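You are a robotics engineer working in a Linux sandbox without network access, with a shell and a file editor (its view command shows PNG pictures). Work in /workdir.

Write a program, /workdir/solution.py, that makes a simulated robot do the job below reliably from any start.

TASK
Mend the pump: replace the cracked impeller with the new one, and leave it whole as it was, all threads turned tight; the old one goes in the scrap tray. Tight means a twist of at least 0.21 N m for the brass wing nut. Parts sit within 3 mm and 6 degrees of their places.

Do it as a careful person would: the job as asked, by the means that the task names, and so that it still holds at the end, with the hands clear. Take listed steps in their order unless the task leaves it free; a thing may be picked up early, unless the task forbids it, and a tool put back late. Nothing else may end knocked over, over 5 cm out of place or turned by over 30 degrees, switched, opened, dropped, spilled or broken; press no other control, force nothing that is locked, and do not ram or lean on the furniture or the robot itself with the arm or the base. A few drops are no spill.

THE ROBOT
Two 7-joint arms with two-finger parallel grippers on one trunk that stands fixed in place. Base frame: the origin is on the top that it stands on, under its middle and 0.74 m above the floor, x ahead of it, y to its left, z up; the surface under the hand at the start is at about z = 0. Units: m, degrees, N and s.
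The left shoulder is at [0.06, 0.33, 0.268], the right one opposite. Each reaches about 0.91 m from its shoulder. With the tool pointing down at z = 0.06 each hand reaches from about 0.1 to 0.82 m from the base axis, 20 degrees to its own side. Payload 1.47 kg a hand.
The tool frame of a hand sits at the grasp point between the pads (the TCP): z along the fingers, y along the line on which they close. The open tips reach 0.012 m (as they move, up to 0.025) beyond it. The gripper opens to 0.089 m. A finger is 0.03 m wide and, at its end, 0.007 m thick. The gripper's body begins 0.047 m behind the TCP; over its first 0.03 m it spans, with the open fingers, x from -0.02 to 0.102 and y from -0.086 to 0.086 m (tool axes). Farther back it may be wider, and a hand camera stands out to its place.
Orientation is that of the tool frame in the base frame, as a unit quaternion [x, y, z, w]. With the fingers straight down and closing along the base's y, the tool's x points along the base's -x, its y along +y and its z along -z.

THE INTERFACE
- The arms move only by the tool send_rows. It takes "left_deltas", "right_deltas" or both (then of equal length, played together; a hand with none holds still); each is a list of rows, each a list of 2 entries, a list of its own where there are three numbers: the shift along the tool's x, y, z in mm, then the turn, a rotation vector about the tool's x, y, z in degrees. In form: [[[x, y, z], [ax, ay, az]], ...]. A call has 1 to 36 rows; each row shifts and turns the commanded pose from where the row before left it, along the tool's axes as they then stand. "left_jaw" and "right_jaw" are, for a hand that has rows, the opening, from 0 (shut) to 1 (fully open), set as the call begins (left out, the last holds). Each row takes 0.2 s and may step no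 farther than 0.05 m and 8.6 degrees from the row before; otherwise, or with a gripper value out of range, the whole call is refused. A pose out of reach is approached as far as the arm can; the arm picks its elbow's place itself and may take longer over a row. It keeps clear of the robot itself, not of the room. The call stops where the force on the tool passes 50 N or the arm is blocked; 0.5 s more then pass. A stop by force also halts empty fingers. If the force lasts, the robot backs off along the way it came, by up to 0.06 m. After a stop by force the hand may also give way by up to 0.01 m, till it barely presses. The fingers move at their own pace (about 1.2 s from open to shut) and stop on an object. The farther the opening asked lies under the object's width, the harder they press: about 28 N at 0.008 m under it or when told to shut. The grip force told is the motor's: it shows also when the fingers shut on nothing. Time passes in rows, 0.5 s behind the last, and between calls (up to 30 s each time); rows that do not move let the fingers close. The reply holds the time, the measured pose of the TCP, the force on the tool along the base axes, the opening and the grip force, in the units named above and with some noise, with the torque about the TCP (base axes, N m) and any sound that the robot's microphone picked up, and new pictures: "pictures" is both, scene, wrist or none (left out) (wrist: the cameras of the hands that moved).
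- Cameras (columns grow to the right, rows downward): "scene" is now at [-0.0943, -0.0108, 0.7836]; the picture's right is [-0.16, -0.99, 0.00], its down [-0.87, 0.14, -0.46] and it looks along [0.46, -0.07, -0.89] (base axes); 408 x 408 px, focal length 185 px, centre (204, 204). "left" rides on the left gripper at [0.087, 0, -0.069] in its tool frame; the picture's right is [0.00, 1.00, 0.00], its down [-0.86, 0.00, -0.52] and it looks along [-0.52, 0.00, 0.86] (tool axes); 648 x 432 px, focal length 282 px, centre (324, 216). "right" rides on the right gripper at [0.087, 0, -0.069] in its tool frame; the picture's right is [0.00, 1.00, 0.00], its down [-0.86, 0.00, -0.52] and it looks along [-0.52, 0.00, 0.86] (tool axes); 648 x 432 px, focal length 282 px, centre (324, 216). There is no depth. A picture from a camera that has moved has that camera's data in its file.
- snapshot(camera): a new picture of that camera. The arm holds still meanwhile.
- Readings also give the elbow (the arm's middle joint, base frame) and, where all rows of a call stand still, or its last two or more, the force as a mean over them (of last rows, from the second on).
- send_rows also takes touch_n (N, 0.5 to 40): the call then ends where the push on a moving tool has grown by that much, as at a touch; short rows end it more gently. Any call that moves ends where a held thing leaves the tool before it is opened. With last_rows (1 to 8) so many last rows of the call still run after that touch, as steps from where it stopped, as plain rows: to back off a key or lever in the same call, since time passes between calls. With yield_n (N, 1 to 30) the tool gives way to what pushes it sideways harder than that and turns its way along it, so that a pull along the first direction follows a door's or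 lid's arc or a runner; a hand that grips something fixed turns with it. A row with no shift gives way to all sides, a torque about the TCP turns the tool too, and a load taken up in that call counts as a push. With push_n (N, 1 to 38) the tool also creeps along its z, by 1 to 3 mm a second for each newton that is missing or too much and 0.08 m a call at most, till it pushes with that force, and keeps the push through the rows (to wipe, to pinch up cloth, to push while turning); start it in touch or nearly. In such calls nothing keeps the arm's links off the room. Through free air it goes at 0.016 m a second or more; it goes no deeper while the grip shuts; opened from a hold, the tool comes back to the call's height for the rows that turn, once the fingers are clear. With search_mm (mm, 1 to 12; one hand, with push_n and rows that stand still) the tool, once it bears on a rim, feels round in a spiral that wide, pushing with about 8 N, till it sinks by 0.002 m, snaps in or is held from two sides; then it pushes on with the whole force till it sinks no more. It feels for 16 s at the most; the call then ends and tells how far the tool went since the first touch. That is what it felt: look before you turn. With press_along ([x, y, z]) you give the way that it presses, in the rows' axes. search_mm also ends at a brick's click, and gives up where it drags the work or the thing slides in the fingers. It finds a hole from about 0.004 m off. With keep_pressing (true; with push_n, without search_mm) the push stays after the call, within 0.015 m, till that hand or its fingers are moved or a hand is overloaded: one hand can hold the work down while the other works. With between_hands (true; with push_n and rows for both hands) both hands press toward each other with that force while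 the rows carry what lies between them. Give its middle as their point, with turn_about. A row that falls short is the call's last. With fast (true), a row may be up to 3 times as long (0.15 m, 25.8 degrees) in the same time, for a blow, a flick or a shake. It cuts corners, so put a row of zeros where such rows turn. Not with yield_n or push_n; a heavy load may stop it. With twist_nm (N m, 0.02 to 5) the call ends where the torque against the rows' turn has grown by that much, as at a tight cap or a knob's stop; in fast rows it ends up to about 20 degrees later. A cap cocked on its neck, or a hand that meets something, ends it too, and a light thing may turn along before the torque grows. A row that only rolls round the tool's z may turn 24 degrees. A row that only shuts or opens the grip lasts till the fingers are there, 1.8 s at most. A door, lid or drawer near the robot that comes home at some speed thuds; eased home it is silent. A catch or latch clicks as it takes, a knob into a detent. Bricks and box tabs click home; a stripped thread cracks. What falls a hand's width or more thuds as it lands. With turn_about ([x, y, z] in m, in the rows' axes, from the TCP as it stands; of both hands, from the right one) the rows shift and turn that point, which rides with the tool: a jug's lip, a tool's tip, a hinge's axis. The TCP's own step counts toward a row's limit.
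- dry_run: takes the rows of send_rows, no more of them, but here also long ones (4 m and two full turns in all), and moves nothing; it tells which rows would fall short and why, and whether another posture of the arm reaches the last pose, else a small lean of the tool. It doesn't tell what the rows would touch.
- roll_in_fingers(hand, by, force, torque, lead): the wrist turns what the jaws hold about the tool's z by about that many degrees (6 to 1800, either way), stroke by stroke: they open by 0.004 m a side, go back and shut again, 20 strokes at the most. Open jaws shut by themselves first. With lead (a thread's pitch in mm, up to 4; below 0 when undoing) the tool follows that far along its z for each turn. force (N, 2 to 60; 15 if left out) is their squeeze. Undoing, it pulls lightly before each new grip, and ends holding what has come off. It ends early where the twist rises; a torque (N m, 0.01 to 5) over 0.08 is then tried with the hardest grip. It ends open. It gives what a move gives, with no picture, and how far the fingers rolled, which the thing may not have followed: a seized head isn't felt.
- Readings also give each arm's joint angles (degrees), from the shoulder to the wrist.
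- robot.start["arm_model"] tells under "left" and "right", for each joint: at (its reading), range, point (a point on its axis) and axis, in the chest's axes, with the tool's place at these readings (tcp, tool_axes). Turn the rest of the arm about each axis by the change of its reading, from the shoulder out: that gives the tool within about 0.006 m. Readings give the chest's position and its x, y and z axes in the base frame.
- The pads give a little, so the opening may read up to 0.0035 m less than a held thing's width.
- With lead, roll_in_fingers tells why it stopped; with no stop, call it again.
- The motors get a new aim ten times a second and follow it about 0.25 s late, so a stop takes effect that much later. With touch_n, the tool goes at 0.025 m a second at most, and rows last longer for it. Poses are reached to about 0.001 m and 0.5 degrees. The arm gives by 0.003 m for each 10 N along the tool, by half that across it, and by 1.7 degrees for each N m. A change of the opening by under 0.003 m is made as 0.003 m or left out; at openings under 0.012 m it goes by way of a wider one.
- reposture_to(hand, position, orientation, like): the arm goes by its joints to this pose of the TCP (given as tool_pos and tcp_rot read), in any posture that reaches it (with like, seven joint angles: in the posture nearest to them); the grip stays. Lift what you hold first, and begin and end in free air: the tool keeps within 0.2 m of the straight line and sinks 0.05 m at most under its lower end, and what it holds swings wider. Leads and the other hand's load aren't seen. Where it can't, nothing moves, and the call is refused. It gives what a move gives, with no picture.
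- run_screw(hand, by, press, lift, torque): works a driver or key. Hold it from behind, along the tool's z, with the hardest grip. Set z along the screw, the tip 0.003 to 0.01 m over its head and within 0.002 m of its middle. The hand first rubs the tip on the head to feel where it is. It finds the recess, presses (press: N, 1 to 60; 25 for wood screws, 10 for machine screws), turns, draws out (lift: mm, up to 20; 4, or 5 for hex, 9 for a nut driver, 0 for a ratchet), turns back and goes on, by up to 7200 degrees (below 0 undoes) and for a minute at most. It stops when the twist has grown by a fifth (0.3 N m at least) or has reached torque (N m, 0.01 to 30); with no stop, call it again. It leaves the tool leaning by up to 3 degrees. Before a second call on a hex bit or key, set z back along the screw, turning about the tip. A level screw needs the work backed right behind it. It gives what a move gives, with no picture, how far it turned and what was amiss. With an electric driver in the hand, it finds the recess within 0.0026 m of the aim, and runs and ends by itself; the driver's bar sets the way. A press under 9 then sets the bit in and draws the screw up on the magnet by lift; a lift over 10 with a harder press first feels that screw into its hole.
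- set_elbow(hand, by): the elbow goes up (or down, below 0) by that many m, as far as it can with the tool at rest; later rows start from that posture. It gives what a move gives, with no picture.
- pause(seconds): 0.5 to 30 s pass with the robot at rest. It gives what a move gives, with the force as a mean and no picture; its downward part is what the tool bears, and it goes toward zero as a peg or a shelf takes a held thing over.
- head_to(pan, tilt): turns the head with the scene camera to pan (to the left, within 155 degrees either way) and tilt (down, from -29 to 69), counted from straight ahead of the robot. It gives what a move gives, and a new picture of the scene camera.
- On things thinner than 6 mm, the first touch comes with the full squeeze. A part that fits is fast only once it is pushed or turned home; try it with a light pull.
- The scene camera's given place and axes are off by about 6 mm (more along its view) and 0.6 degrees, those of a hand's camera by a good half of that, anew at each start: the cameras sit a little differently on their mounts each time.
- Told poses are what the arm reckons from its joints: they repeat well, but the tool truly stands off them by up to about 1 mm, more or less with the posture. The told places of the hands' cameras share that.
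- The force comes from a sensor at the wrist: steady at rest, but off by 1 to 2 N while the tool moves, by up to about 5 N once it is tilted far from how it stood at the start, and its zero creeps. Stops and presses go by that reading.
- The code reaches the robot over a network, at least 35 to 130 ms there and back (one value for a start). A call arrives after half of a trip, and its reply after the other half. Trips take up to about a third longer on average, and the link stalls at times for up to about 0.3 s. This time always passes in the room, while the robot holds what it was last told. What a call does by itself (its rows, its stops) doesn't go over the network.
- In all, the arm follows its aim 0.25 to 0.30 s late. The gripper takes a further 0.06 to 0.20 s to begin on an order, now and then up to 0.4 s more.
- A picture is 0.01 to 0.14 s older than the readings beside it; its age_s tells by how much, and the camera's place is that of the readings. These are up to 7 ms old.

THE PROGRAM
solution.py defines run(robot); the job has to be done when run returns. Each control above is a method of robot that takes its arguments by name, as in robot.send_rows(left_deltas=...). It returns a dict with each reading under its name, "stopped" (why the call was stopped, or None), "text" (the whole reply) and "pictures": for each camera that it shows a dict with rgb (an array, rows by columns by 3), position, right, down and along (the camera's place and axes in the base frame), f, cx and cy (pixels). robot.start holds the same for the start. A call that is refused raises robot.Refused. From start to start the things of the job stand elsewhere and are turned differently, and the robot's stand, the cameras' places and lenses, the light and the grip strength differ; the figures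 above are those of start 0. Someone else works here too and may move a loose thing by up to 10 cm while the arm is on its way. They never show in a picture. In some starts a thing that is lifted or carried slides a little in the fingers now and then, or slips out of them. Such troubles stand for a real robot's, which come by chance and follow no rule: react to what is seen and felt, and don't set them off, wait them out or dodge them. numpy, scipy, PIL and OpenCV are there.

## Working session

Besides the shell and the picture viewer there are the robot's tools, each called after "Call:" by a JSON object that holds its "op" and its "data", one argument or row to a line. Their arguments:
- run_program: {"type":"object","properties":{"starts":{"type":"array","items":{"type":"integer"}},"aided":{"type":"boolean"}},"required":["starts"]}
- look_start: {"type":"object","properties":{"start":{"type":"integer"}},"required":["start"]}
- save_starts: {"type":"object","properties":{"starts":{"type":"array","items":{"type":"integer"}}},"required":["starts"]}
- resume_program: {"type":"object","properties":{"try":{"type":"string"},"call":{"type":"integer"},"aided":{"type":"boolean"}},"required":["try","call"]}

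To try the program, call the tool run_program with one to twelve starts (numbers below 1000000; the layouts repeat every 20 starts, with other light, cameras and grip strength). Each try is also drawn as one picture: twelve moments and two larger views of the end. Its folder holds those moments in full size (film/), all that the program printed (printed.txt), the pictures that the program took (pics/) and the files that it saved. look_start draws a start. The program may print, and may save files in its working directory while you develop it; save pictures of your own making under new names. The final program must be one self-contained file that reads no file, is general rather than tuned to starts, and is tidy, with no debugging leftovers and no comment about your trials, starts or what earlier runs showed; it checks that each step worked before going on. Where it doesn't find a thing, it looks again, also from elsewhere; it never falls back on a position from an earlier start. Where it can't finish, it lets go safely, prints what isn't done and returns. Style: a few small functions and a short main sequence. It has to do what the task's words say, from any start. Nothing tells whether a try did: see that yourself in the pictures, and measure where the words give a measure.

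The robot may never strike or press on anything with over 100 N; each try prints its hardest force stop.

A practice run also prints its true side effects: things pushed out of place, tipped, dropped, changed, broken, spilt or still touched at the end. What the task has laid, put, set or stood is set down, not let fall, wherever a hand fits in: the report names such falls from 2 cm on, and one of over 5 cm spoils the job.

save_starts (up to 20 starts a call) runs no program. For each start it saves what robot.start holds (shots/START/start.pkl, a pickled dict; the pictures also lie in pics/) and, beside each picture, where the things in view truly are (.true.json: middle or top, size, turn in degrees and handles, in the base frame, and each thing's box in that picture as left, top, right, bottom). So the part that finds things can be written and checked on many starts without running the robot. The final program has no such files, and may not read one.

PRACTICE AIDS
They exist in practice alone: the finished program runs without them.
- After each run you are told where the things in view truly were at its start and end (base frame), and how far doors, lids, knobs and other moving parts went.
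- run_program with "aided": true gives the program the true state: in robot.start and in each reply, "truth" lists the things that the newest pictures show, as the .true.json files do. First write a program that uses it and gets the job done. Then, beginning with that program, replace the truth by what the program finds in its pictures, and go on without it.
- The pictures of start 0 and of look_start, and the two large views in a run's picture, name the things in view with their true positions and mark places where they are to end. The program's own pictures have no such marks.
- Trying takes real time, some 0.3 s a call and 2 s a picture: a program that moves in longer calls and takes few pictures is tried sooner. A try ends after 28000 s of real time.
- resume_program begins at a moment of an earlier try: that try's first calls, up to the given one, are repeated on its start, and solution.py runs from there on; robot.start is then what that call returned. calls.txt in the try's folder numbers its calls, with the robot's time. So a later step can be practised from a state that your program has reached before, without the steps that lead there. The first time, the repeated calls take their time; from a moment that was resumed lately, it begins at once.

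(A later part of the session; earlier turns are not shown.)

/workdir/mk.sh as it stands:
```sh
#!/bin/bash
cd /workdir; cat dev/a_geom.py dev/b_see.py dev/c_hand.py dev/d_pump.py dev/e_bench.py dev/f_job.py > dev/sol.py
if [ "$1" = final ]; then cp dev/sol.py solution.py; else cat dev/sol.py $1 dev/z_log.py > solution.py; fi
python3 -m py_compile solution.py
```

```bash
cd /workdir && cat dev/c_hand.py dev/d_pump.py
```

```text
# ---------------------------------------------------------------- moving

STILL = [[0, 0, 0], [0, 0, 0]]
WIDE = 89.0                 # the jaws' full opening
TIPS = 25.0                 # the nearly shut fingertips reach this far beyond the TCP
CLEAR = 152.0               # whatever is higher than this passes over the pump


def rows_between(start, goal, step):
    """Rows that shift and lean the tool from one pose to the other and then roll it."""
    roll = yaw_of(start) - yaw_of(goal)
    roll *= abs(roll) > 4
    change = inv(start) @ goal @ pose(yaw=-roll)
    shift, turn = change[:3, 3], Rotation.from_matrix(change[:3, :3]).as_rotvec(degrees=True)
    count = int(max(min(norm(shift) / step, 20), norm(shift) / 48, norm(turn) / 8)) + 1
    rows = [[(shift / count @ pose(turn=turn * n / count)[:3, :3]).tolist(), (turn / count).tolist()]
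            for n in range(count)]
    return rows + screw_rows(roll, pitch=0)


def screw_rows(angle, pitch=PITCH):
    count = int(np.ceil(abs(angle) / 22.6))
    return [[[0, 0, pitch * angle / 360 / count], [0, 0, angle / count]] for _ in range(count)]


def forward(by):
    return [[[0, 0, by], [0, 0, 0]]]


class Hand:
    """One arm, with its latest readings and what it holds."""

    def __init__(self, robot, side):
        self.robot, self.side = robot, side
        self.mount, self.zero, self.strain = np.eye(4), np.zeros(6), np.zeros(3)
        self.held, self.grasp = None, None
        self.read(robot.start)

    def read(self, reply):
        self.tool = pose(np.array(reply[f"{self.side}_tool_pos"]) * 1000)
        self.tool[:3, :3] = Rotation.from_quat(reply[f"{self.side}_tcp_rot"]).as_matrix()
        self.load = np.r_[reply[f"{self.side}_wrist_force"], reply[f"{self.side}_moment"]] - self.zero
        self.width = reply[f"{self.side}_width"] * 1000
        return reply["stopped"]

    def tare(self):
        self.zero, self.load, self.strain = self.zero + self.load, np.zeros(6), np.zeros(3)

    def send(self, rows, opening=None, **options):
        if opening is not None:
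            options[f"{self.side}_jaw"], self.held = min(opening / WIDE, 1.0), None
        stopped, part = self.read(self.robot.send_rows(**{f"{self.side}_deltas": rows}, **options)), self.held
        if part and self.width < 2:
            self.held, part.place = None, pose((*self.tool[:2, 3], BOARD), yaw_of(self.tool @ self.grasp))
            raise Trouble(f"the {part.name} slipped out of the fingers")
        return stopped

    def jaws(self, opening):
        self.send([STILL], opening)

    def move(self, goal, opening=None):
        stopped = self.send(rows_between(self.tool, goal, 30) + [STILL], opening)
        require(not stopped and norm((self.tool - goal)[:3, 3]) < 15, stopped or "a place is out of reach")

    def feel(self, goal, force):
        """Go slowly toward the goal. True if something stops the tool on the way."""
        return bool(self.send(rows_between(self.tool, goal, min(force, 5)) + [STILL], touch_n=force))

    def travel(self, goal, opening=None):
        """Go up, over everything on the board, and warily down to the goal."""
        hanging = TIPS if self.held is None else max(TIPS, apply(self.grasp, self.held.shape.points)[:, 2].max())
        far = apart(self.tool, goal) > 12 or abs(yaw_of(self.tool) - yaw_of(goal)) > 25
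        height = CLEAR + hanging if far else self.tool[2, 3]
        if self.tool[2, 3] < height - 3:
            self.move(raised(self.tool, height - self.tool[2, 3]))
        over = max(height - goal[2, 3], 0)
        self.move(raised(goal, over), opening)
        require(over < 3 or not self.feel(goal, 8), "something is in the hand's way")
        require(norm((self.tool - goal)[:3, 3]) < 15, "a place is out of reach")

    def reaches(self, goal):
        reply = self.robot.dry_run(**{f"{self.side}_deltas": rows_between(self.tool, goal, 48)})
        return "every row is in reach" in reply["text"]

    def reposture(self, goal, joints):
        """Go to the goal with the arm's joints near the given angles."""
        self.move(raised(self.tool, goal[2, 3] - self.tool[2, 3]))
        self.read(self.robot.reposture_to(hand=self.side, position=(goal[:3, 3] / 1000).tolist(), like=joints,
                                          orientation=Rotation.from_matrix(goal[:3, :3]).as_quat().tolist()))

    def shift(self, by):
        """Shift the aim along the base's axes and rest long enough for a steady force."""
        aim = self.tool[:3, 3] + self.strain + by
        stopped = self.send([[(np.array(by) @ self.tool[:3, :3]).tolist(), [0, 0, 0]], STILL, STILL])
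        self.strain = np.zeros(3) if stopped else aim - self.tool[:3, 3]
        return stopped

    def settle(self, goal):
        """Work off what the arm is left off its goal, and count forces from there."""
        for _ in range(4):
            if norm((goal - self.tool)[:3, 3] * (1, 1, 0.4)) > 0.55:
                self.shift(0.6 * (goal - self.tool)[:3, 3])
        self.tare()

    def press(self, height, limit):
        """Push or pull the TCP to a height, giving way sideways. False if the force reaches the limit first."""
        way = np.sign(height - self.tool[2, 3])
        for _ in range(60):
            left, spare = way * (height - self.tool[2, 3]), limit + way * self.load[2]
            aside = np.clip(0.12 * self.load[:2], -0.8, 0.8)
            if left < 0.3 or spare < 0 or self.shift((*aside, way * np.clip(min(left, 0.3 * spare), 0.7, 2.5))):
                break
        return way * (height - self.tool[2, 3]) < 0.3

    def ease(self):
        """Take back what the arm has given under a push or pull."""
        if norm(self.load[:3]) > 4:
            self.shift(np.clip(-self.strain, -28, 28))

    def release(self):
        self.ease()
        self.jaws(self.width + 14)
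        self.feel(raised(self.tool, 35), 10)

    def look(self):
        picture = self.robot.snapshot(camera=self.side)["pictures"][self.side]
        return View(picture, self.mount, [(finger_shape(self.width), self.tool)])


# ---------------------------------------------------------------- finding the pump

def spot_cap(view):
    """Where the pump's blue cap shows in front of the green board, or None."""
    for board in view.boards():
        for middle, outline in view.blobs("blue", BOARD + PLATE + 52, 15, 75):
            if cv2.pointPolygonTest(board, outline.mean(0).tolist(), True) > -2:
                return middle
    return None


def find_pump(hand):
    """Look at the pump from several sides: this gives its pose and how the camera sits on the hand."""
    spot = spot_cap(View(hand.robot.snapshot(camera="scene")["pictures"]["scene"]))
    for y in (0, 150, -150):
        if spot is None:
            hand.travel(pose((280, y, 330)) @ DOWN)
            spot = spot_cap(hand.look())
    require(spot is not None, "the pump is not to be seen")
    views, outlines = [], []
    for aside, height, yaw in ((0, 270, 0), (-60, 190, 0), (60, 190, 0), (0, 190, -90), (-50, 190, -180),
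                               (50, 250, -135)):
        hand.travel(pose((spot[0], spot[1] + aside, height), yaw) @ DOWN, WIDE)
        views.append(hand.look())
        blobs = views[-1].blobs("blue", BOARD + PLATE + 52, 30, 75)
        outlines += [(views[-1], outline) for middle, outline in blobs if norm(middle - spot) < 70][:1]
    require(len(outlines) > 1, "the pump's cap is not to be seen")
    return calibrate(views, outlines, pose((*spot, BOARD + PLATE)))


def calibrate(views, outlines, guess):
    """Fit the camera's mount (six numbers) and the pump's pose (three) to the cap's outlines, then to all edges."""
    spread = np.array([4, 4, 4, 0.5, 0.5, 0.5, 20, 20, 10])

    def pump_at(q):
        return guess @ pose((q[6], q[7], 0), q[8])

    def placing(view, q):
        return view.camera @ inv(view.camera @ nudge(q)) @ pump_at(q)

    def from_outlines(yaw):
        start = np.r_[np.zeros(8), yaw]

        def misses(q):
            edges = [bounds(view.pixels(placing(view, q), CAP.points)) - bounds(seen) for view, seen in outlines]
            return np.r_[np.ravel(edges), 2 * (q - start) / np.r_[spread[:8], 0.1]]

        return least_squares(misses, start, loss="soft_l1")

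    def from_edges(start):
        q, score = fit_edges(views, PUMP, lambda view, q: placing(view, start + q), spread, (8, 6, 4, 3, 2, 2))
        return start + q, score

    rough = sorted((from_outlines(yaw) for yaw in range(-90, 90, 10)), key=lambda fit: fit.cost)
    q, score = best(from_edges(fit.x) for fit in rough[:4])
    require(score > GOOD_FIT, "the pump does not look as it should")
    return pump_at(q), nudge(q)
```

```bash
cd /workdir && cat dev/e_bench.py
```

```text
# ---------------------------------------------------------------- finding and handling parts

SHOULDER = np.array([60.0, -330.0])     # the right one
BEHIND = np.array([(176 + 0.3 * z, y, z - BOARD - PLATE)      # the leaning leaflet, in the pump's frame
                   for y in range(-320, 321, 20) for z in range(0, 280, 20)])
ASIDES = (-80, 60, -220)                # where along the board the overviews are taken
LEVELS = (0, BOARD, BOARD + 20)         # what falls lands on the table, the board or the pump's foot
LEAN = 34                               # as far as the hand can lean with its camera clear of the board
HAND_BOXES = (((70, 0, -100), (33, 15, 52)), ((0, 0, -135), (40, 54, 75)),      # middles and half sizes
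              ((0, 0, -55), (18, 72, 30)), ((0, 0, 0), (16, 32, 25)))


class Bench:
    """The board with the pump on it, as the working hand finds it."""

    def __init__(self, robot):
        self.hand, self.helper = Hand(robot, "right"), Hand(robot, "left")
        self.pump, self.heading = None, 0

    def room(self, tool):
        """How far the hand stays from the pump, from what stands behind the board and from the robot."""
        points = apply(inv(tool) @ self.pump, np.vstack([PUMP.points[::8], BEHIND]))
        gaps = [norm(np.maximum(abs(points - middle) - half, 0), axis=1).min() for middle, half in HAND_BOXES]
        wrist, camera = apply(tool, [(0, 0, -247), (87, 0, -69)])[:, :2]
        other = SHOULDER * (1, -1)
        return min(*gaps, (norm(wrist - SHOULDER) - 160) / 4, norm(wrist - other) - 180, norm(camera - other) - 150)

    def overview(self, aside=ASIDES[0]):
        self.hand.travel(pose(self.pump[:3, 3] + (-60, aside, 200)) @ DOWN, None if self.hand.held else WIDE)
        return self.hand.look()

    def free_places(self, *parts, room=12):
        """A bare spot of the board for each part, with room for the hand and off the way of the helping hand."""
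        view, cell, places = self.overview(), 4, []
        grid = np.moveaxis(np.mgrid[-200:200:cell, -360:360:cell, -PLATE:1 - PLATE][..., 0], 0, -1)
        bare = cv2.remap(cv2.medianBlur(view.mask("green"), 5), view.pixels(self.pump, grid).astype(np.float32),
                         None, cv2.INTER_NEAREST)
        reach = norm(apply(self.pump, grid)[..., :2] - SHOULDER, axis=2)
        for part in parts:
            footprint = np.zeros((31, 31), np.uint8)
            footprint[tuple((15 + part.shape.points[:, :2] / cell).round().astype(int).T)] = 1
            margin = cv2.erode(cv2.distanceTransform(bare, cv2.DIST_L2, 5) * cell, footprint)
            in_the_way = (abs(grid[..., 0]) < 50) & (grid[..., 1] > 0) & (part.shape is HOUSING)
            usable = (margin >= 8) & (reach > 240) & (reach < 660) & ~in_the_way
            merit = np.minimum(margin, 28) - 0.05 * norm(grid[..., :2], axis=2)
            tools = [pose((0, 0, part.grip_height), yaw) @ DOWN for yaw in (0, -15)]
            spot = next((spot for spot in grid[usable][np.argsort(-merit[usable])]
                         if all(self.room(self.pump @ pose(spot) @ tool) > room for tool in tools)), None)
            require(spot is not None, f"there is no room for the {part.name}")
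            bare[norm(grid - spot, axis=2) < abs(part.shape.points[:, :2]).max()] = 0
            places.append(self.pump @ pose(spot))
        return places

    def find_tray(self):
        for aside in ASIDES:
            for middle, _ in self.overview(aside).blobs("red", BOARD + 18, 85, 130):
                return pose((*middle, BOARD + TRAY_FLOOR))
        raise Trouble("the scrap tray is not to be seen")

    def see_pump(self, view, guesses, spread=(1, 1, 0.01, 0.01, 0.01, 0.05)):
        """Bring the pose of the pump, whole or opened, up to date. False if it does not show."""
        place, score = best(locate(view, shape, guesses, spread) for shape in (PUMP, MOTOR))
        if score > GOOD_FIT:
            self.pump = place
        return score > GOOD_FIT

    def follow_pump(self):
        """Find the pump anew by its wooden foot."""
        for aside in ASIDES:
            view = self.overview(aside)
            guesses = [onto_outline(view, FOOT, place, outline) for place in spins(self.pump, 180)
                       for _, outline in view.blobs("brown", BOARD + 20, 120, 200)[:2]]
            if self.see_pump(view, [self.pump] + guesses, LEVEL):
                return
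        raise Trouble("the pump is not to be seen")

    def on_pump(self, part):
        """Look whether the part sits on its stud or shaft, at any height, and note its pose."""
        for yaw in () if part.loose else (0, -170):
            self.hand.travel(raised(self.seat(part), part.grip_height + part.entry + 22) @ pose(yaw=yaw) @ DOWN, 60)
            view = self.hand.look()
            require(self.see_pump(view, [self.pump]), "the pump is not where it was")
            guesses = [place for height in np.arange(0, part.entry, 4)
                       for place in spins(raised(self.seat(part), height), part.period)]
            place, score = locate(view, part.shape, guesses, (0.1, 0.1, 3, 0.01, 0.01, 10))
            if score > SURE_FIT:
                part.place = place
                return True
        return False

    def seat(self, part):
        return self.pump @ part.seat

    def seated(self, part):
        return self.on_pump(part) and (part.place - self.seat(part))[2, 3] < 1.8

    def handiest(self, tools, mind_room=True):
        def merit(tool):
            awkward = abs(yaw_of(tool) - mind_room * self.heading) / 50 + tilt_of(tool @ DOWN) / 3
            return mind_room * min(self.room(tool), 12) - awkward

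        tools = sorted((tool for tool in tools if -255 < yaw_of(tool) < 15), key=merit, reverse=True)
        return next(filter(self.hand.reaches, tools[:8]), tools[0])

    def grip_pose(self, part, place):
        tips = raised(place, part.grip_height - TIPS)
        return self.handiest([tips @ pose((0, 0, lean / 4), yaw, (0, lean, 0)) @ raised(DOWN, TIPS)
                              for yaw in range(0, 360, part.grip_period) for lean in (0, 12, 24)], place[2, 3] < PLATE)

    def sightings(self, view, part):
        """Poses and scores of the patches near the pump that may be the part."""
        size, height = np.ptp(part.painted.points, axis=0).max(), BOARD + part.painted.points[:, 2].mean()
        yaw = yaw_of(self.pump if part.place is None else part.place)
        for middle, _ in view.blobs(part.colour, height, 0.4 * size, 1.8 * size, cuts=view.boards()):
            spot, eye = apply(inv(self.pump), [(*middle, height), view.camera[:3, 3]])
            if (abs(spot[:2] + (25, 0)) < (210, 400)).all() and not PUMP.hides(spot[None], eye)[0]:
                yield search(view, part.shape, spins(pose((*middle, BOARD), yaw), part.period))

    def guesses(self, part):
        """Where to look for a loose part: where it was left, then wherever something like it shows."""
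        if part.place is not None and part.place[2, 3] < PLATE:
            yield pose(part.place[:3, 3], yaw_of(part.place))
        for aside in ASIDES:
            fits = sorted(self.sightings(self.overview(aside), part), key=lambda fit: -fit[1])
            yield from (place for place, score in fits[:2] if score > 0.3)

    def find(self, part):
        """Find a loose part, upright or fallen, and measure its pose from close by."""
        for guess in self.guesses(part):
            tool = raised(self.grip_pose(part, guess), 35)
            self.hand.travel(tool if self.room(tool) > 3 else raised(tool, 60), 60)
            view = self.hand.look()
            place, score = search(view, part.shape, spins(guess, part.period))
            if score < SURE_FIT:
                pixel = view.pixels(guess, (0, 0, 0))
                spots = [pose(view.on_level(pixel, level)[0], yaw_of(guess)) for level in LEVELS]
                fallen = [at for spot in spots for at in spins(spot, part.period) + on_its_side(part, spot)]
                place, score = best([(place, score + 0.05), search(view, part.shape, fallen)])
            if score > GOOD_FIT + 0.05:
                part.place, part.loose = place, True
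                return
        raise Trouble(f"the {part.name} is not to be seen")

    def grip(self, part, tool=None, width=None):
        hand, tool = self.hand, self.grip_pose(part, part.place) if tool is None else tool
        width = width or part.grip_width
        hand.travel(tool, width + 14)
        hand.settle(tool)
        hand.jaws(0)
        require(abs(hand.width - width) < 3, f"the fingers missed the {part.name}")
        hand.held, hand.grasp = part, inv(hand.tool) @ part.place

    def stand_up(self, part):
        """Grip a tipped part with the hand leaning toward its top, and let it go leaning the other way."""
        hand, (spot,), (_, along, width) = self.hand, self.free_places(part, room=35), part.tipped
        heading = np.degrees(np.arctan2(part.place[1, 2], part.place[0, 2]))
        corner = pose(apply(part.place, (0, 0, along)) - (0, 0, 7.5), heading, (0, LEAN, 0))
        self.grip(part, self.handiest([corner @ pose((-15, 0, TIPS), yaw) @ DOWN for yaw in (0, 180)]), width)
        lean = -np.sign(hand.tool[2, 0]) * LEAN
        tool = self.handiest([spot @ pose(yaw=yaw, turn=(0, lean, 0)) @ raised(DOWN, TIPS) for yaw in (0, -90, -180)])
        hand.travel(raised(tool, 40))
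        require(hand.feel(tool, 3), f"nothing bears the {part.name}")
        hand.release()
        part.place = spot

    def pick_up(self, part):
        self.find(part)
        if tilt_of(part.place) > 45:
            self.stand_up(part)
            self.find(part)
        require(tilt_of(part.place) < 45, f"the {part.name} lies on its side")
        self.grip(part)

    def see_grasp(self, view):
        """Measure how the part sits in the fingers now. False if it has slid in them."""
        hand, shape = self.hand, self.hand.held.shape
        expected = spins(hand.tool @ hand.grasp, 45)
        place, _ = locate(view, shape, [raised(guess, -by) for guess in expected for by in (0, 3, 6, 9)],
                          (0.03, 0.3, 3, 0.01, 0.01, 10), hand.tool)
        steady = abs((place - expected[0])[2, 3]) < 2
        if steady:
            place, score = locate(view, shape, expected, (2, 0.3, 0.01, 0.01, 0.2, 10), hand.tool)
            steady = score > GOOD_FIT and apart(place, expected[0]) < 2.5
        hand.grasp = inv(hand.tool) @ place
        view.screens.append((shape, place))
        return steady

    def tool_for(self, place):
        """The handiest of the tool's poses that stand the held part on a place."""
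        tools = [place @ pose(yaw=yaw) @ inv(self.hand.grasp) for yaw in range(0, 360, self.hand.held.period)]
        return min(tools, key=lambda tool: abs(yaw_of(tool) + 35))

    def set_down(self, place, leeway=7):
        hand, part = self.hand, self.hand.held
        hand.travel(raised(self.tool_for(place), 35))
        self.see_grasp(hand.look())
        require(hand.feel(raised(self.tool_for(place), -14), 3), f"nothing bears the {part.name}")
        require((hand.tool @ hand.grasp - place)[2, 3] < leeway, f"something lies under the {part.name}")
        hand.release()
        part.place, part.loose = place, True

    def slip_on(self, part, force):
        """Fetch a loose part and slip it over the end of its stud or shaft."""
        hand = self.hand
        self.pick_up(part)
        part.loose = False
        for aside in ((0, 0), (1, 0), (-1, 0), (0, 1), (0, -1), (2, 0), (-2, 0)):
            hand.travel(raised(self.tool_for(self.seat(part)), part.entry + 10))
            view = hand.look()
            require(self.see_grasp(view), f"the {part.name} has shifted in the fingers")
            require(self.see_pump(view, [self.pump]), "the pump is not where it was")
            home = self.tool_for(self.seat(part)) @ pose((*aside, 0))
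            if not hand.feel(raised(home, part.entry + 2), 4):
                hand.settle(raised(home, part.entry + 2))
                if hand.press(home[2, 3] + part.entry - 4, force):
                    return
                hand.ease()
        raise Trouble(f"the {part.name} does not go on")

    def free_hand(self):
        """End with the working hand empty and clear: what it holds is set down, or left where it sticks."""
        hand, part = self.hand, self.hand.held
        hand.ease()
        if part and part.place[2, 3] < PLATE and apart(hand.tool @ hand.grasp, part.place) < 10:
            hand.feel(part.place @ inv(hand.grasp), 3)
        elif part and not hand.feel(raised(hand.tool, part.entry + 10), 6):
            return self.set_down(*self.free_places(part), leeway=35)
        hand.release()
```

```bash
cd /workdir && cat dev/f_job.py dev/z_log.py
```

```text
# ---------------------------------------------------------------- the steps

HELPER_REST = pose((370, 500, 380), -90) @ DOWN
HARDEST = 44.0              # N, the most that a hand pushes or pulls


def get_ready(bench):
    """Give both wrists room to turn, and find the pump."""
    bench.helper.reposture(HELPER_REST, [-5, -26, -12, 116, -5, 89, 75])
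    bench.hand.reposture(pose((330, -170, 370)) @ DOWN, [25, -25, 10, 115, 5, 88, -140])
    bench.pump, bench.hand.mount = find_pump(bench.hand)


def strokes(bench, nut, end):
    """Grip the nut on its stud again and again; each time, yield the turn that takes the hand to the end heading."""
    hand, yaw = bench.hand, (yaw_of(nut.place) + 175) % 180 - 175
    height = (nut.place - bench.seat(nut))[2, 3]
    for stroke in range(24):
        tool = pose(raised(bench.seat(nut), max(height, 0) + nut.grip_height)[:3, 3], yaw) @ DOWN
        (hand.move if stroke else hand.travel)(tool, 42)
        hand.settle(tool)
        hand.jaws(0)
        require(abs(hand.width - nut.grip_width) < 5, "the fingers missed the wing nut")
        yield yaw - end
        hand.jaws(42)
        height += (yaw_of(hand.tool) - yaw) / 360 * PITCH
        yaw = yaw_of(hand.tool) + (180 if end else -180)


def unscrew(bench, nut):
    """Undo the nut by half turns, with a light pull after each, till it comes off in the fingers."""
    hand = bench.hand
    for turn in strokes(bench, nut, end=0):
        hand.send(screw_rows(turn) + forward(-2.5) + [STILL] * 2)
        if hand.load[2] > -3 and hand.press(hand.tool[2, 3] + 9, 6):
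            hand.held, hand.grasp = nut, inv(raised(DOWN, nut.grip_height))
            return
    raise Trouble("the wing nut does not come off")


def tighten(bench, nut):
    """Run the nut down by half turns, then turn it by small steps till the twist is enough."""
    hand = bench.hand
    for turn in strokes(bench, nut, end=-180):
        if hand.send(forward(1) + screw_rows(turn) + [STILL], twist_nm=0.15) or hand.load[5] > 0.1:
            twists = [0, 0, 0]
            while np.mean(twists[-3:]) < TIGHT and len(twists) < 27:
                hand.send(screw_rows(3) + [STILL] * 2)
                twists.append(hand.load[5])
            if np.mean(twists[-3:]) >= TIGHT:
                return hand.release()
    raise Trouble("the wing nut does not get tight")


@contextmanager
def pump_held_down(bench):
    """The helping hand comes in at a slant, takes the near stud by its root and leans on the pump."""
    helper = bench.helper
    hold = bench.pump @ pose((0, STUDS[1] + 3, 2), -90, (0, -50, 0)) @ DOWN @ pose((-15, 0, -TIPS))
    before = hold @ pose((0, 0, -60))
    helper.move(pose((0, 40, 90)) @ before, 30)
    try:
        helper.move(before)
        require(not helper.feel(raised(hold, 2), 8), "something is in the helping hand's way")
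        helper.settle(hold)
        helper.jaws(0)
        require(not helper.press(hold[2, 3] - 8, 30), "the helping hand finds no hold on the pump")
        yield
    finally:
        bench.hand.ease()
        helper.ease()
        helper.jaws(30)
        for place in (before, pose((0, 40, 90)) @ before, HELPER_REST):
            helper.move(place)


def remove_nut(bench, nut, cover):
    _, spot = bench.free_places(cover, nut)
    if bench.on_pump(nut):
        unscrew(bench, nut)
        bench.set_down(spot)
    bench.find(nut)


def remove_housing(bench, part):
    hand, (spot,) = bench.hand, bench.free_places(part)
    if bench.on_pump(part):
        bench.grip(part)
        require(not hand.feel(raised(hand.tool, part.entry + 8), 10), "the housing does not come off")
        bench.set_down(spot)
    bench.find(part)


def in_tray(bench, part):
    bench.find(part)
    return apart(part.place, bench.find_tray()) < 40


def scrap_impeller(bench, old):
    hand = bench.hand
    if bench.on_pump(old):
        with pump_held_down(bench):
            bench.grip(old)
            require(hand.press(hand.tool[2, 3] + old.entry + 4, HARDEST) and hand.load[2] > -6, "the impeller sticks")
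    elif not in_tray(bench, old):
        bench.pick_up(old)
    if hand.held:
        bench.set_down(bench.find_tray())
        require(in_tray(bench, old), "the impeller is not in the tray")


def fit_impeller(bench, new):
    hand = bench.hand
    if bench.on_pump(new):
        bench.grip(new)
    else:
        bench.slip_on(new, HARDEST)
    home = bench.tool_for(bench.seat(new))[2, 3]
    hand.press(min(home + 2, hand.tool[2, 3]), HARDEST)
    hand.press(home - 4, min(hand.load[2] + 10, HARDEST))
    hand.release()
    require(bench.seated(new), "the new impeller is not home")


def fit_housing(bench, part):
    hand = bench.hand
    if bench.on_pump(part):
        bench.grip(part)
    else:
        bench.slip_on(part, 8)
    home = bench.tool_for(bench.seat(part))
    hand.feel(raised(home, 2), 5)
    hand.press(home[2, 3] - 3, 8)
    hand.release()
    require(bench.seated(part), "the housing is not home")


def fit_nut(bench, nut):
    hand = bench.hand
    if not bench.on_pump(nut):
        bench.slip_on(nut, 6)
        hand.press(hand.tool[2, 3] - nut.entry, 2.5)
        hand.release()
        require(bench.on_pump(nut), "the wing nut is not on its stud")
    tighten(bench, nut)
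    if not bench.seated(nut):
        unscrew(bench, nut)
        raise Trouble("the wing nut is not home")


def persist(bench, step, *parts):
    """Do a step; after a setback free the hand, look afresh and come from another side. False if nothing helps."""
    for attempt, heading in enumerate((0, 0, -90, -180, 0, -135, -45)):
        bench.heading = heading
        try:
            if attempt and bench.pump is not None:
                bench.free_hand()
                bench.follow_pump()
            step(bench, *parts)
            return True
        except (Trouble, bench.hand.robot.Refused) as trouble:
            print(f"Setback: {trouble}")
    return False


def run(robot):
    bench, cover = Bench(robot), housing()
    right_nut, left_nut = (wing_nut(y) for y in STUDS)
    plan = [("find the pump", get_ready),
            ("take off the right wing nut", remove_nut, right_nut, cover),
            ("take off the left wing nut", remove_nut, left_nut, cover),
            ("lift off the housing", remove_housing, cover),
            ("put the cracked impeller in the tray", scrap_impeller, impeller("cracked impeller", "brown", False)),
            ("fit the new impeller", fit_impeller, impeller("new impeller", "white", True)),
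            ("put the housing back", fit_housing, cover),
            ("tighten the right wing nut", fit_nut, right_nut),
            ("tighten the left wing nut", fit_nut, left_nut),
            ("take the hand clear", Bench.overview)]
    for done, (_, step, *parts) in enumerate(plan):
        if not persist(bench, step, *parts):
            persist(bench, Bench.free_hand)
            print("Not done:", "; ".join(entry[0] for entry in plan[done:]))
            return
    print("The pump is mended and the cracked impeller is in the scrap tray.")


# ======== DEV LOGGING
import pickle as _pk, sys as _sys, traceback as _tb, types as _ty
np.set_printoptions(suppress=True, precision=2, linewidth=200)
_S = dict(n=0, f=None, depth=0)
def _w(*a):
    if _S['f'] is None: _S['f'] = open('log.txt', 'w')
    print(*a, file=_S['f'], flush=True)
def _fmt(x):
    if isinstance(x, np.ndarray) and x.shape == (4, 4):
        t = tilt_of(x)
        return '<%.1f %.1f %.1f y%.1f t%.1f>' % (*x[:3, 3], yaw_of(x), t)
    if isinstance(x, Part): return x.name
    if isinstance(x, (float, np.floating)): return '%.2f' % x
    if isinstance(x, tuple) or isinstance(x, list) and len(x) < 3: return '(' + ', '.join(map(_fmt, x)) + ')'
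    if isinstance(x, (str, int, bool, np.bool_)) or x is None: return str(x)[:90]
    return '.'
class _Robot:
    def __init__(s, r): s._r = r; s.start = r.start; s.Refused = r.Refused
    def __getattr__(s, k):
        def f(**kw):
            r = getattr(s._r, k)(**kw); _S['n'] += 1; _S['last'] = r
            h = 'left' if 'left_deltas' in kw or kw.get('hand') == 'left' else 'right'
            if h + '_tool_pos' in r:
                T = pose(np.array(r[h + '_tool_pos']) * 1000); T[:3, :3] = Rotation.from_quat(r[h + '_tcp_rot']).as_matrix()
                ex = [l[:160] for l in r['text'].split('\n') if not l.startswith(('left_', 'right_', 'chest', 'head', 't:', 'right joints', 'left joints'))]
                if h == 'right' and abs(r['left_wrist_force'][2]) > 7: ex = ['L', *r['left_wrist_force']] + ex
                _w('      #%d t%.0f %s' % (_S['n'], r['t'], 'L' * (h == 'left') + _sys._getframe(2).f_code.co_name), _fmt(T @ DOWN), 'F', *r[h + '_wrist_force'], 'Mz', r[h + '_moment'][2], 'w%.1f' % (r[h + '_width'] * 1000), 'g%.0f' % r[h + '_grasp_force'], 'e%.0f' % (r[h + '_elbow'][2] * 1000), 'q%.0f' % r[h + '_joint angles'][6], *ex)
            elif k == 'dry_run': _w('      dry', r['text'][:200])
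            return r
        return f
def _wrap(owner, name):
    fn = getattr(owner, name) if owner else globals()[name]
    def g(*a, **k):
        if name != 'locate': _w(' ' * _S['depth'] + '>', name, '#%d' % _S['n'], *[_fmt(x) for x in a])
        _S['depth'] += 1
        try: r = fn(*a, **k)
        except Exception as e:
            _w(' ' * _S['depth'] + '!!', name, repr(e)[:200]); raise
        finally: _S['depth'] -= 1
        if name == 'locate': _w(' ' * _S['depth'] + '= locate', [n for n, v in globals().items() if v is a[1]][:1], len(a[2]), _fmt(a[2][0]), '->', _fmt(r))
        elif r is not None and _fmt(r) != '.': _w(' ' * _S['depth'] + '=', name, _fmt(r))
        return r
    if owner: setattr(owner, name, g)
    else: globals()[name] = g
_look = Hand.look
def _look2(s):
    v = _look(s); r = _S['last']
    tr = [t for t in r.get('truth', []) if 'tilt' in t and t['name'].split()[-1] in ('nut', 'impeller', 'housing', 'tray')]
    p = dict(r['pictures'][s.side]); p['rgb'] = cv2.imencode('.png', p['rgb'])[1]
    _pk.dump(dict(pic=p, tool=s.tool, width=s.width, mount=s.mount, truth=r.get('truth'), held=s.held and s.held.name, grasp=s.grasp, by=_sys._getframe(1).f_code.co_name, pump=getattr(_S.get('bench'), 'pump', None)), open('v%04d.pkl' % _S['n'], 'wb'))
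    now = ['%s %s y%.0f t%.0f' % (t['name'], [round(c * 1000) for c in t['centre']], t['yaw'], t['tilt']) for t in tr]
    _w('    LOOK v%04d' % _S['n'], '; '.join(x for x in now if x not in _S.get('tr', []))); _S['tr'] = now
    return v
Hand.look = _look2
_init = Bench.__init__
def _init2(s, *a): _S['bench'] = s; _init(s, *a)
Bench.__init__ = _init2
_QUIET = set('require balanced grain slid onto_edges search best handiest on_its_side apart forward seat strokes persist contextmanager replace room grip_pose sightings guesses patches tool_for pose nudge raised apply yaw_of tilt_of drum block wing_nut impeller housing finger_shape fit_edges bounds onto_outline spins rows_between screw_rows run dataclass least_squares'.split()) | set(globals().get('_MORE_QUIET', ()))
for _k, _v in list(vars(Bench).items()):
    if isinstance(_v, _ty.FunctionType) and _k[0] != '_' and _k not in _QUIET: _wrap(Bench, _k)
for _k, _v in list(globals().items()):
    if isinstance(_v, _ty.FunctionType) and _k[0] != '_' and _k not in _QUIET: _wrap(None, _k)
def _resume(robot, folder, call):
    import glob
    d = _pk.load(open([f for f in sorted(glob.glob('/workdir/runs/%s/v*.pkl' % folder)) if int(f[-8:-4]) <= call][-1], 'rb'))
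    return d
_run = run
def run(robot):
    try: _run(_Robot(robot))
    except Exception:
        _w(_tb.format_exc()); print(_tb.format_exc()[-200:])
        b = _S.get('bench')
        if b:
            b.hand.look(); b.hand.held = None
            try:
                b.hand.jaws(40)
                for a in (-80, 60): b.overview(a)
            except Exception: pass
```

```bash
cd /workdir && ./mk.sh && wc -l solution.py && cat lg.sh sh.sh tw.py
```

```text
1029 solution.py
#!/bin/bash
# lg.sh run startpattern nth lines
awk -v p="$2" -v n="${3:-1}" -v m="${4:-30}" '$0~p{c++} c>=n && k++<m' runs/$1*/log.txt | grep -v '^ *> \(check\|see_pump\|overv\|release\)' | sed 's/^ *//; s/ e[0-9]* q-*[0-9]*//; s/ t[0-9]* / /; s/stopped in row \([0-9]*\) (right hand): the \([a-z]*\).*/STOP\1 \2/; s/brass wing //g' | cut -c1-${5:-130}
#!/bin/bash
grep -v ' shift \| move \|> \(overv\|free_pl\|see_\|find\|grip\)\|PUMP\|MOTOR' | sed 's/^ *//; s/ e[0-9]* q-*[0-9]*//; s/ Mz [-0-9.]*//; s/ t[0-9]* / /; s/stopped in row \([0-9]*\) (right hand): the \([a-z]*\).*/STOP\1 \2/; s/brass wing //g; s/pump housing[^;]*106[^;]*; //; s/ <[^>]*> -> / /; s/= locate //' | grep -v '^LOOK v[0-9]* $' | cut -c1-140
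import re,sys,glob
for f in sorted(sum([glob.glob('/workdir/runs/%s*/log.txt'%a) for a in sys.argv[1:]],[])):
    L=open(f).read().split('\n')
    for i,l in enumerate(L):
        if '> tighten' in l:
            j=next((k for k in range(i,len(L)) if 'LOOK' in L[k]),len(L)-1)
            T=[m for m in L[i+1:j] if ' tighten <' in m]
            v=[(float(re.search(r' y(\S+)',m)[1]),float(re.search(r'Mz (\S+)',m)[1]),'stopped' in m) for m in T]
            k=next((n for n,x in enumerate(v) if x[2] or x[1]>.1),0)
            print(f.split('/')[-2][4:],k,' '.join('%.0f:%.0f'%(a,b*100) for a,b,c in v[k:]),'|',*re.findall(r'nut \[\d+, -?\d+, 129\] y(\S+)',L[j])[:1])
```

Call:
{"op": "run_program", "data": {
  "starts": [60,63,64,65,66,67],
  "aided": true
}}

```text
start 60: the program ran to its end; ended at 1010 s after 610 calls; force stops 0; side effects: none; picture: runs/023_start60/film.png
truly, at the start (base frame, m): new impeller middle [0.189, -0.133, 0.023], turned 38.0 degrees; pump housing middle [0.295, 0.08, 0.106], turned -90.0 degrees; brass wing nut middle [0.295, 0.127, 0.129], turned -90.0 degrees; brass wing nut middle [0.295, 0.033, 0.129], turned -90.0 degrees; scrap tray top [0.37, -0.145, 0.013], turned -90.0 degrees; scrap tray middle [0.37, -0.145, 0.02], turned -90.0 degrees; pump motor middle [0.295, 0.08, 0.071], turned -90.0 degrees; drain pump leaflet middle [0.565, 0.08, 0.133], turned -90.0 degrees; green work board middle [0.315, 0.08, 0.005], turned -90.0 degrees
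truly, at the end (base frame, m): new impeller middle [0.295, 0.081, 0.092], turned 0.0 degrees; pump housing middle [0.295, 0.082, 0.106], turned -90.0 degrees; brass wing nut middle [0.295, 0.128, 0.129], turned -25.0 degrees; brass wing nut middle [0.295, 0.034, 0.129], turned -27.0 degrees; cracked impeller middle [0.367, -0.143, 0.027], turned -89.0 degrees; scrap tray top [0.37, -0.145, 0.013], turned -90.0 degrees; pump motor middle [0.295, 0.081, 0.071], turned -90.0 degrees; green work board middle [0.315, 0.08, 0.005], turned -90.0 degrees; scrap tray middle [0.37, -0.145, 0.02], turned -90.0 degrees; yellow t-shirt middle [0.274, 0.614, 0.032], its own corners (two of the hem, then the upper outer ends) [[0.185, 0.606, 0.002], [0.259, 0.619, 0.001], [0.318, 0.516, 0.001], [0.215, 0.69, 0.001]], the middle of its top edge [0.361, 0.591, 0.002], 22% lying open; drain pump leaflet middle [0.565, 0.08, 0.133], turned -90.0 degrees
The pump is mended and the cracked impeller is in the scrap tray.

start 63: the program ran to its end; ended at 561 s after 406 calls; force stops 0; side effects: none; picture: runs/023_start63/film.png
truly, at the start (base frame, m): new impeller middle [0.224, -0.148, 0.023], turned -56.0 degrees; pump housing middle [0.295, 0.08, 0.106], turned -90.0 degrees; scrap tray top [0.344, -0.117, 0.013], turned 112.0 degrees; drain pump leaflet middle [0.574, 0.088, 0.133], turned -90.0 degrees; pump motor middle [0.295, 0.08, 0.071], turned -90.0 degrees; scrap tray middle [0.344, -0.117, 0.02], turned 112.0 degrees; green work board middle [0.315, 0.08, 0.005], turned -90.0 degrees
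truly, at the end (base frame, m): new impeller middle [0.224, -0.148, 0.023], turned -56.0 degrees; pump housing middle [0.231, -0.059, 0.04], turned -90.0 degrees; brass wing nut middle [0.42, 0.007, 0.02], turned -14.0 degrees; brass wing nut middle [0.295, 0.223, 0.02], turned -15.0 degrees; cracked impeller middle [0.342, -0.117, 0.027], turned -95.0 degrees; scrap tray top [0.344, -0.117, 0.013], turned 112.0 degrees; pump motor middle [0.296, 0.079, 0.071], turned -90.0 degrees; green work board middle [0.315, 0.08, 0.005], turned -90.0 degrees; yellow t-shirt middle [0.274, 0.614, 0.032], its own corners (two of the hem, then the upper outer ends) [[0.185, 0.606, 0.002], [0.259, 0.619, 0.001], [0.318, 0.516, 0.001], [0.215, 0.69, 0.001]], the middle of its top edge [0.361, 0.591, 0.002], 22% lying open; scrap tray middle [0.344, -0.117, 0.02], turned 112.0 degrees
Setback: the rows must be a list of 1 to 36 entries
Setback: a place is out of reach
Setback: a place is out of reach
Setback: a place is out of reach
Setback: a place is out of reach
Setback: a place is out of reach
Setback: a place is out of reach
Setback: a place is out of reach
Not done: fit the new impeller; put the housing back; tighten the right wing nut; tighten the left wing nut; take the hand clear

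start 64: the program ran to its end; ended at 1002 s after 626 calls; force stops 0; side effects: none; picture: runs/023_start64/film.png
truly, at the start (base frame, m): new impeller middle [0.244, -0.108, 0.023], turned 168.0 degrees; pump housing middle [0.295, 0.13, 0.106], turned -90.0 degrees; brass wing nut middle [0.295, 0.177, 0.129], turned -90.0 degrees; brass wing nut middle [0.295, 0.083, 0.129], turned -90.0 degrees; scrap tray top [0.361, -0.045, 0.013], turned 122.0 degrees; scrap tray middle [0.361, -0.045, 0.02], turned 122.0 degrees; drain pump leaflet middle [0.57, 0.183, 0.133], turned -90.0 degrees; pump motor middle [0.295, 0.13, 0.071], turned -90.0 degrees; green work board middle [0.315, 0.13, 0.005], turned -90.0 degrees
truly, at the end (base frame, m): new impeller middle [0.297, 0.132, 0.092], turned 89.0 degrees; pump housing middle [0.297, 0.132, 0.106], turned -90.0 degrees; brass wing nut middle [0.297, 0.179, 0.129], turned -23.0 degrees; brass wing nut middle [0.296, 0.085, 0.129], turned -30.0 degrees; cracked impeller middle [0.359, -0.044, 0.027], turned -90.0 degrees; scrap tray top [0.362, -0.044, 0.013], turned 122.0 degrees; pump motor middle [0.297, 0.132, 0.071], turned -90.0 degrees; green work board middle [0.316, 0.131, 0.005], turned -90.0 degrees; scrap tray middle [0.362, -0.044, 0.02], turned 122.0 degrees; yellow t-shirt middle [0.274, 0.664, 0.032], its own corners (two of the hem, then the upper outer ends) [[0.185, 0.656, 0.002], [0.259, 0.669, 0.001], [0.318, 0.566, 0.001], [0.215, 0.74, 0.001]], the middle of its top edge [0.361, 0.641, 0.002], 22% lying open; drain pump leaflet middle [0.57, 0.183, 0.133], turned -90.0 degrees
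The pump is mended and the cracked impeller is in the scrap tray.

start 65: the program ran to its end; ended at 1034 s after 634 calls; force stops 0; side effects: none; picture: runs/023_start65/film.png
truly, at the start (base frame, m): new impeller middle [0.197, -0.1, 0.023], turned -144.0 degrees; pump housing middle [0.295, 0.13, 0.106], turned -90.0 degrees; brass wing nut middle [0.295, 0.177, 0.129], turned -90.0 degrees; brass wing nut middle [0.295, 0.083, 0.129], turned -90.0 degrees; scrap tray top [0.327, -0.076, 0.013], turned 14.0 degrees; drain pump leaflet middle [0.565, 0.13, 0.133], turned -90.0 degrees; pump motor middle [0.295, 0.13, 0.071], turned -90.0 degrees; green work board middle [0.315, 0.13, 0.005], turned -90.0 degrees; scrap tray middle [0.327, -0.076, 0.02], turned 14.0 degrees
truly, at the end (base frame, m): pump housing middle [0.297, 0.131, 0.106], turned -91.0 degrees; brass wing nut middle [0.297, 0.178, 0.129], turned -21.0 degrees; brass wing nut middle [0.297, 0.084, 0.129], turned -27.0 degrees; cracked impeller middle [0.327, -0.072, 0.027], turned -98.0 degrees; scrap tray top [0.328, -0.076, 0.013], turned 14.0 degrees; pump motor middle [0.297, 0.131, 0.071], turned -90.0 degrees; green work board middle [0.316, 0.13, 0.005], turned -90.0 degrees; scrap tray middle [0.328, -0.076, 0.02], turned 14.0 degrees; drain pump leaflet middle [0.565, 0.13, 0.133], turned -90.0 degrees; yellow t-shirt middle [0.274, 0.664, 0.032], its own corners (two of the hem, then the upper outer ends) [[0.185, 0.656, 0.002], [0.259, 0.669, 0.001], [0.318, 0.566, 0.001], [0.215, 0.74, 0.001]], the middle of its top edge [0.361, 0.641, 0.002], 22% lying open
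Setback: the housing slipped out of the fingers
The pump is mended and the cracked impeller is in the scrap tray.

start 66: the program ran to its end; ended at 949 s after 586 calls; force stops 0; side effects: none; picture: runs/023_start66/film.png
truly, at the start (base frame, m): new impeller middle [0.184, -0.137, 0.023], turned -109.0 degrees; pump housing middle [0.295, 0.08, 0.106], turned -90.0 degrees; brass wing nut middle [0.295, 0.127, 0.129], turned -90.0 degrees; brass wing nut middle [0.295, 0.033, 0.129], turned -90.0 degrees; scrap tray top [0.361, -0.1, 0.013], turned 161.0 degrees; drain pump leaflet middle [0.565, 0.08, 0.133], turned -90.0 degrees; pump motor middle [0.295, 0.08, 0.071], turned -90.0 degrees; green work board middle [0.315, 0.08, 0.005], turned -90.0 degrees; scrap tray middle [0.361, -0.1, 0.02], turned 161.0 degrees
truly, at the end (base frame, m): pump housing middle [0.296, 0.08, 0.106], turned -90.0 degrees; brass wing nut middle [0.296, 0.127, 0.129], turned -24.0 degrees; brass wing nut middle [0.296, 0.033, 0.129], turned -22.0 degrees; cracked impeller middle [0.358, -0.099, 0.027], turned -89.0 degrees; scrap tray top [0.361, -0.1, 0.013], turned 161.0 degrees; pump motor middle [0.296, 0.08, 0.071], turned -90.0 degrees; green work board middle [0.315, 0.08, 0.005], turned -90.0 degrees; scrap tray middle [0.361, -0.1, 0.02], turned 161.0 degrees; yellow t-shirt middle [0.274, 0.614, 0.032], its own corners (two of the hem, then the upper outer ends) [[0.185, 0.606, 0.002], [0.259, 0.619, 0.001], [0.318, 0.516, 0.001], [0.215, 0.69, 0.001]], the middle of its top edge [0.361, 0.591, 0.002], 22% lying open; drain pump leaflet middle [0.565, 0.08, 0.133], turned -90.0 degrees
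The pump is mended and the cracked impeller is in the scrap tray.

start 67: the program ran to its end; ended at 1017 s after 610 calls; force stops 0; side effects: none; picture: runs/023_start67/film.png
truly, at the start (base frame, m): new impeller middle [0.252, -0.267, 0.023], turned -102.0 degrees; pump housing middle [0.295, -0.02, 0.106], turned -90.0 degrees; brass wing nut middle [0.295, 0.027, 0.129], turned -90.0 degrees; brass wing nut middle [0.295, -0.067, 0.129], turned -90.0 degrees; scrap tray top [0.367, -0.173, 0.013], turned 160.0 degrees; drain pump leaflet middle [0.573, -0.004, 0.133], turned -91.0 degrees; pump motor middle [0.295, -0.02, 0.071], turned -90.0 degrees; green work board middle [0.315, -0.02, 0.005], turned -90.0 degrees; scrap tray middle [0.367, -0.173, 0.02], turned 160.0 degrees
truly, at the end (base frame, m): new impeller middle [0.297, -0.02, 0.092], turned 179.0 degrees; pump housing middle [0.298, -0.02, 0.106], turned -90.0 degrees; brass wing nut middle [0.297, 0.027, 0.129], turned -26.0 degrees; brass wing nut middle [0.297, -0.067, 0.129], turned -29.0 degrees; cracked impeller middle [0.363, -0.175, 0.027], turned -90.0 degrees; scrap tray top [0.368, -0.173, 0.013], turned 160.0 degrees; pump motor middle [0.297, -0.02, 0.071], turned -90.0 degrees; green work board middle [0.316, -0.02, 0.005], turned -90.0 degrees; scrap tray middle [0.368, -0.173, 0.02], turned 160.0 degrees; yellow t-shirt middle [0.274, 0.514, 0.032], its own corners (two of the hem, then the upper outer ends) [[0.185, 0.506, 0.002], [0.259, 0.519, 0.001], [0.318, 0.416, 0.001], [0.215, 0.59, 0.001]], the middle of its top edge [0.361, 0.491, 0.002], 22% lying open; drain pump leaflet middle [0.573, -0.004, 0.133], turned -91.0 degrees
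The pump is mended and the cracked impeller is in the scrap tray.
```

```bash
cd /workdir && ./lg.sh 023_start63 '> fit_impeller' 1 70 220
```

```text
> fit_impeller #302 . new impeller
> on_pump #302 . new impeller
= on_pump False
> slip_on #302 . new impeller 44.00
> pick_up #302 . new impeller
> find #302 . new impeller
#303 move <235.2 -0.2 275.8 y0.3 t0.1> F -0.2 -0.2 -0.8 Mz 0.01 w88.9 g0
LOOK v0304 
= locate ['IMPELLER'] 6 <103.6 304.3 9.0 y-45.0 t0.0> -> (<102.3 305.1 9.0 y19.4 t0.0>, 0.46)
dry right hand would fall short: row 6, 7, 8, 9, 10, 11, 12, 13, 14, 15, 16 (row 6: the arm would meet the other arm; short by 0.029 m and 2.0 degrees; no clear posture reaches the last pose from here)
dry right hand would fall short: row 6, 7, 8, 9, 10, 11, 12, 13, 14, 15 (row 6: the arm would meet the other arm; short by 0.016 m and 1.0 degrees; no clear posture reaches the last pose from here)
dry right hand would fall short: row 7, 8, 9, 10, 11, 12, 13, 14, 15 (row 7: the arm would meet the other arm; short by 0.045 m and 3.0 degrees; no clear posture reaches the last pose from here)
dry right hand would fall short: row 7, 8, 9, 10, 11, 12, 13, 14 (row 7: the arm would meet the other arm; short by 0.041 m and 1.0 degrees; no clear posture reaches the last pose from here)
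dry right hand would fall short: row 7, 8, 9, 10, 11, 12, 13 (row 7: the arm would meet the other arm; short by 0.032 m and 1.0 degrees; no clear posture reaches the last pose from here)
dry right hand would fall short: row 6, 7, 8, 9, 10, 11, 12, 13, 14, 15, 16, 17 (row 6: the arm would meet the other arm; short by 0.04 m and 2.0 degrees; no clear posture reaches the last pose from here)
dry right hand would fall short: row 7, 8, 9, 10, 11, 12, 13, 14 (row 7: the arm would meet the other arm; short by 0.029 m and 2.0 degrees; no clear posture reaches the last pose from here)
dry right hand would fall short: row 6, 7, 8, 9, 10, 11, 12, 13, 14, 15 (row 6: the arm would meet the other arm; short by 0.007 m and 0.0 degrees; no clear posture reaches the last pose from here)
#313 move <150.8 179.6 215.8 y1.1 t14.4> F -0.5 0.0 -0.7 Mz -0.01 w59.8 g0 right hand out of reach, approached as far as the arm can: row 8 (row 8: the arm would meet the other arm; short by 0.023 m and 2.0 degrees)
!! find Trouble('a place is out of reach')
!! pick_up Trouble('a place is out of reach')
!! slip_on Trouble('a place is out of reach')
!! fit_impeller Trouble('a place is out of reach')
> free_hand #313 .
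#314 jaws <151.3 179.4 215.7 y1.1 t14.4> F -0.3 -0.2 -0.6 Mz 0.01 w73.8 g0
#315 feel <151.7 179.2 250.4 y1.1 t14.4> F -0.3 -0.3 -0.5 Mz -0.01 w73.8 g0
> follow_pump #315 .
#316 move <234.9 -0.7 275.9 y-0.2 t0.2> F -0.3 -0.1 -0.5 Mz 0.01 w88.9 g0
LOOK v0317 
= locate ['PUMP'] 25 <295.6 79.3 75.0 y-0.0 t0.0> -> (<296.0 78.6 75.0 y-0.1 t0.0>, 0.35)
= locate ['MOTOR'] 25 <295.6 79.3 75.0 y-0.0 t0.0> -> (<295.7 78.7 75.0 y0.0 t0.0>, 0.69)
= see_pump True
> fit_impeller #317 . new impeller
> on_pump #317 . new impeller
= on_pump False
> slip_on #317 . new impeller 44.00
> pick_up #317 . new impeller
> find #317 . new impeller
#318 move <236.0 -0.6 276.1 y0.3 t0.2> F -0.3 -0.2 -0.7 Mz 0.01 w88.9 g0
LOOK v0319 
= locate ['IMPELLER'] 6 <115.8 288.6 9.0 y-45.0 t0.0> -> (<102.1 304.9 9.0 y-7.4 t0.0>, 0.49)
dry right hand would fall short: row 6, 7, 8, 9, 10, 11, 12, 13, 14, 15, 16 (row 6: the arm would meet the other arm; short by 0.028 m and 2.0 degrees; no clear posture reaches the last pose from here)
dry right hand would fall short: row 6, 7, 8, 9, 10, 11, 12, 13, 14, 15 (row 6: the arm would meet the other arm; short by 0.015 m and 1.0 degrees; no clear posture reaches the last pose from here)
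dry right hand would fall short: row 7, 8, 9, 10, 11, 12, 13, 14 (row 7: the arm would meet the other arm; short by 0.041 m and 1.0 degrees; no clear posture reaches the last pose from here)
dry right hand would fall short: row 6, 7, 8, 9, 10, 11, 12, 13, 14, 15, 16 (row 6: the arm would meet the other arm; short by 0.039 m and 2.0 degrees; no clear posture reaches the last pose from here)
dry right hand would fall short: row 7, 8, 9, 10, 11, 12, 13, 14 (row 7: the arm would meet the other arm; short by 0.044 m and 3.0 degrees; no clear posture reaches the last pose from here)
dry right hand would fall short: row 7, 8, 9, 10, 11, 12, 13 (row 7: the arm would meet the other arm; short by 0.032 m and 1.0 degrees; no clear posture reaches the last pose from here)
dry right hand would fall short: row 6, 7, 8, 9, 10, 11, 12, 13, 14 (row 6: the arm would meet the other arm; short by 0.007 m and 0.0 degrees; no clear posture reaches the last pose from here)
dry right hand would fall short: row 7, 8, 9, 10, 11, 12, 13, 14 (row 7: the arm would meet the other arm; short by 0.026 m and 2.0 degrees; no clear posture reaches the last pose from here)
#328 move <149.9 179.0 216.7 y1.0 t14.3> F -0.3 -0.4 -0.6 Mz 0.01 w59.8 g0 right hand out of reach, approached as far as the arm can: row 8 (row 8: the arm would meet the other arm; short by 0.023 m and 2.0 degrees)
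!! find Trouble('a place is out of reach')
!! pick_up Trouble('a place is out of reach')
!! slip_on Trouble('a place is out of reach')
!! fit_impeller Trouble('a place is out of reach')
> free_hand #328 .
#329 jaws <150.3 178.9 216.5 y1.0 t14.3> F -0.1 -0.4 -0.5 Mz 0.01 w73.8 g0
#330 feel <151.0 179.2 251.8 y1.0 t14.3> F -0.1 -0.4 -0.7 Mz 0.01 w73.8 g0
> follow_pump #330 .
#331 move <235.1 -1.5 275.2 y0.1 t0.1> F -0.3 0.0 -0.5 Mz 0.0 w88.9 g0
LOOK v0332 
= locate ['PUMP'] 25 <295.7 78.7 75.0 y0.0 t0.0> -> (<862.5 146.2 75.0 y-35.2 t0.0>, 0.47)
= locate ['MOTOR'] 25 <295.7 78.7 75.0 y0.0 t0.0> -> (<295.7 78.6 75.0 y-0.1 t0.0>, 0.68)
= see_pump True
> fit_impeller #332 . new impeller
> on_pump #332 . new impeller
```

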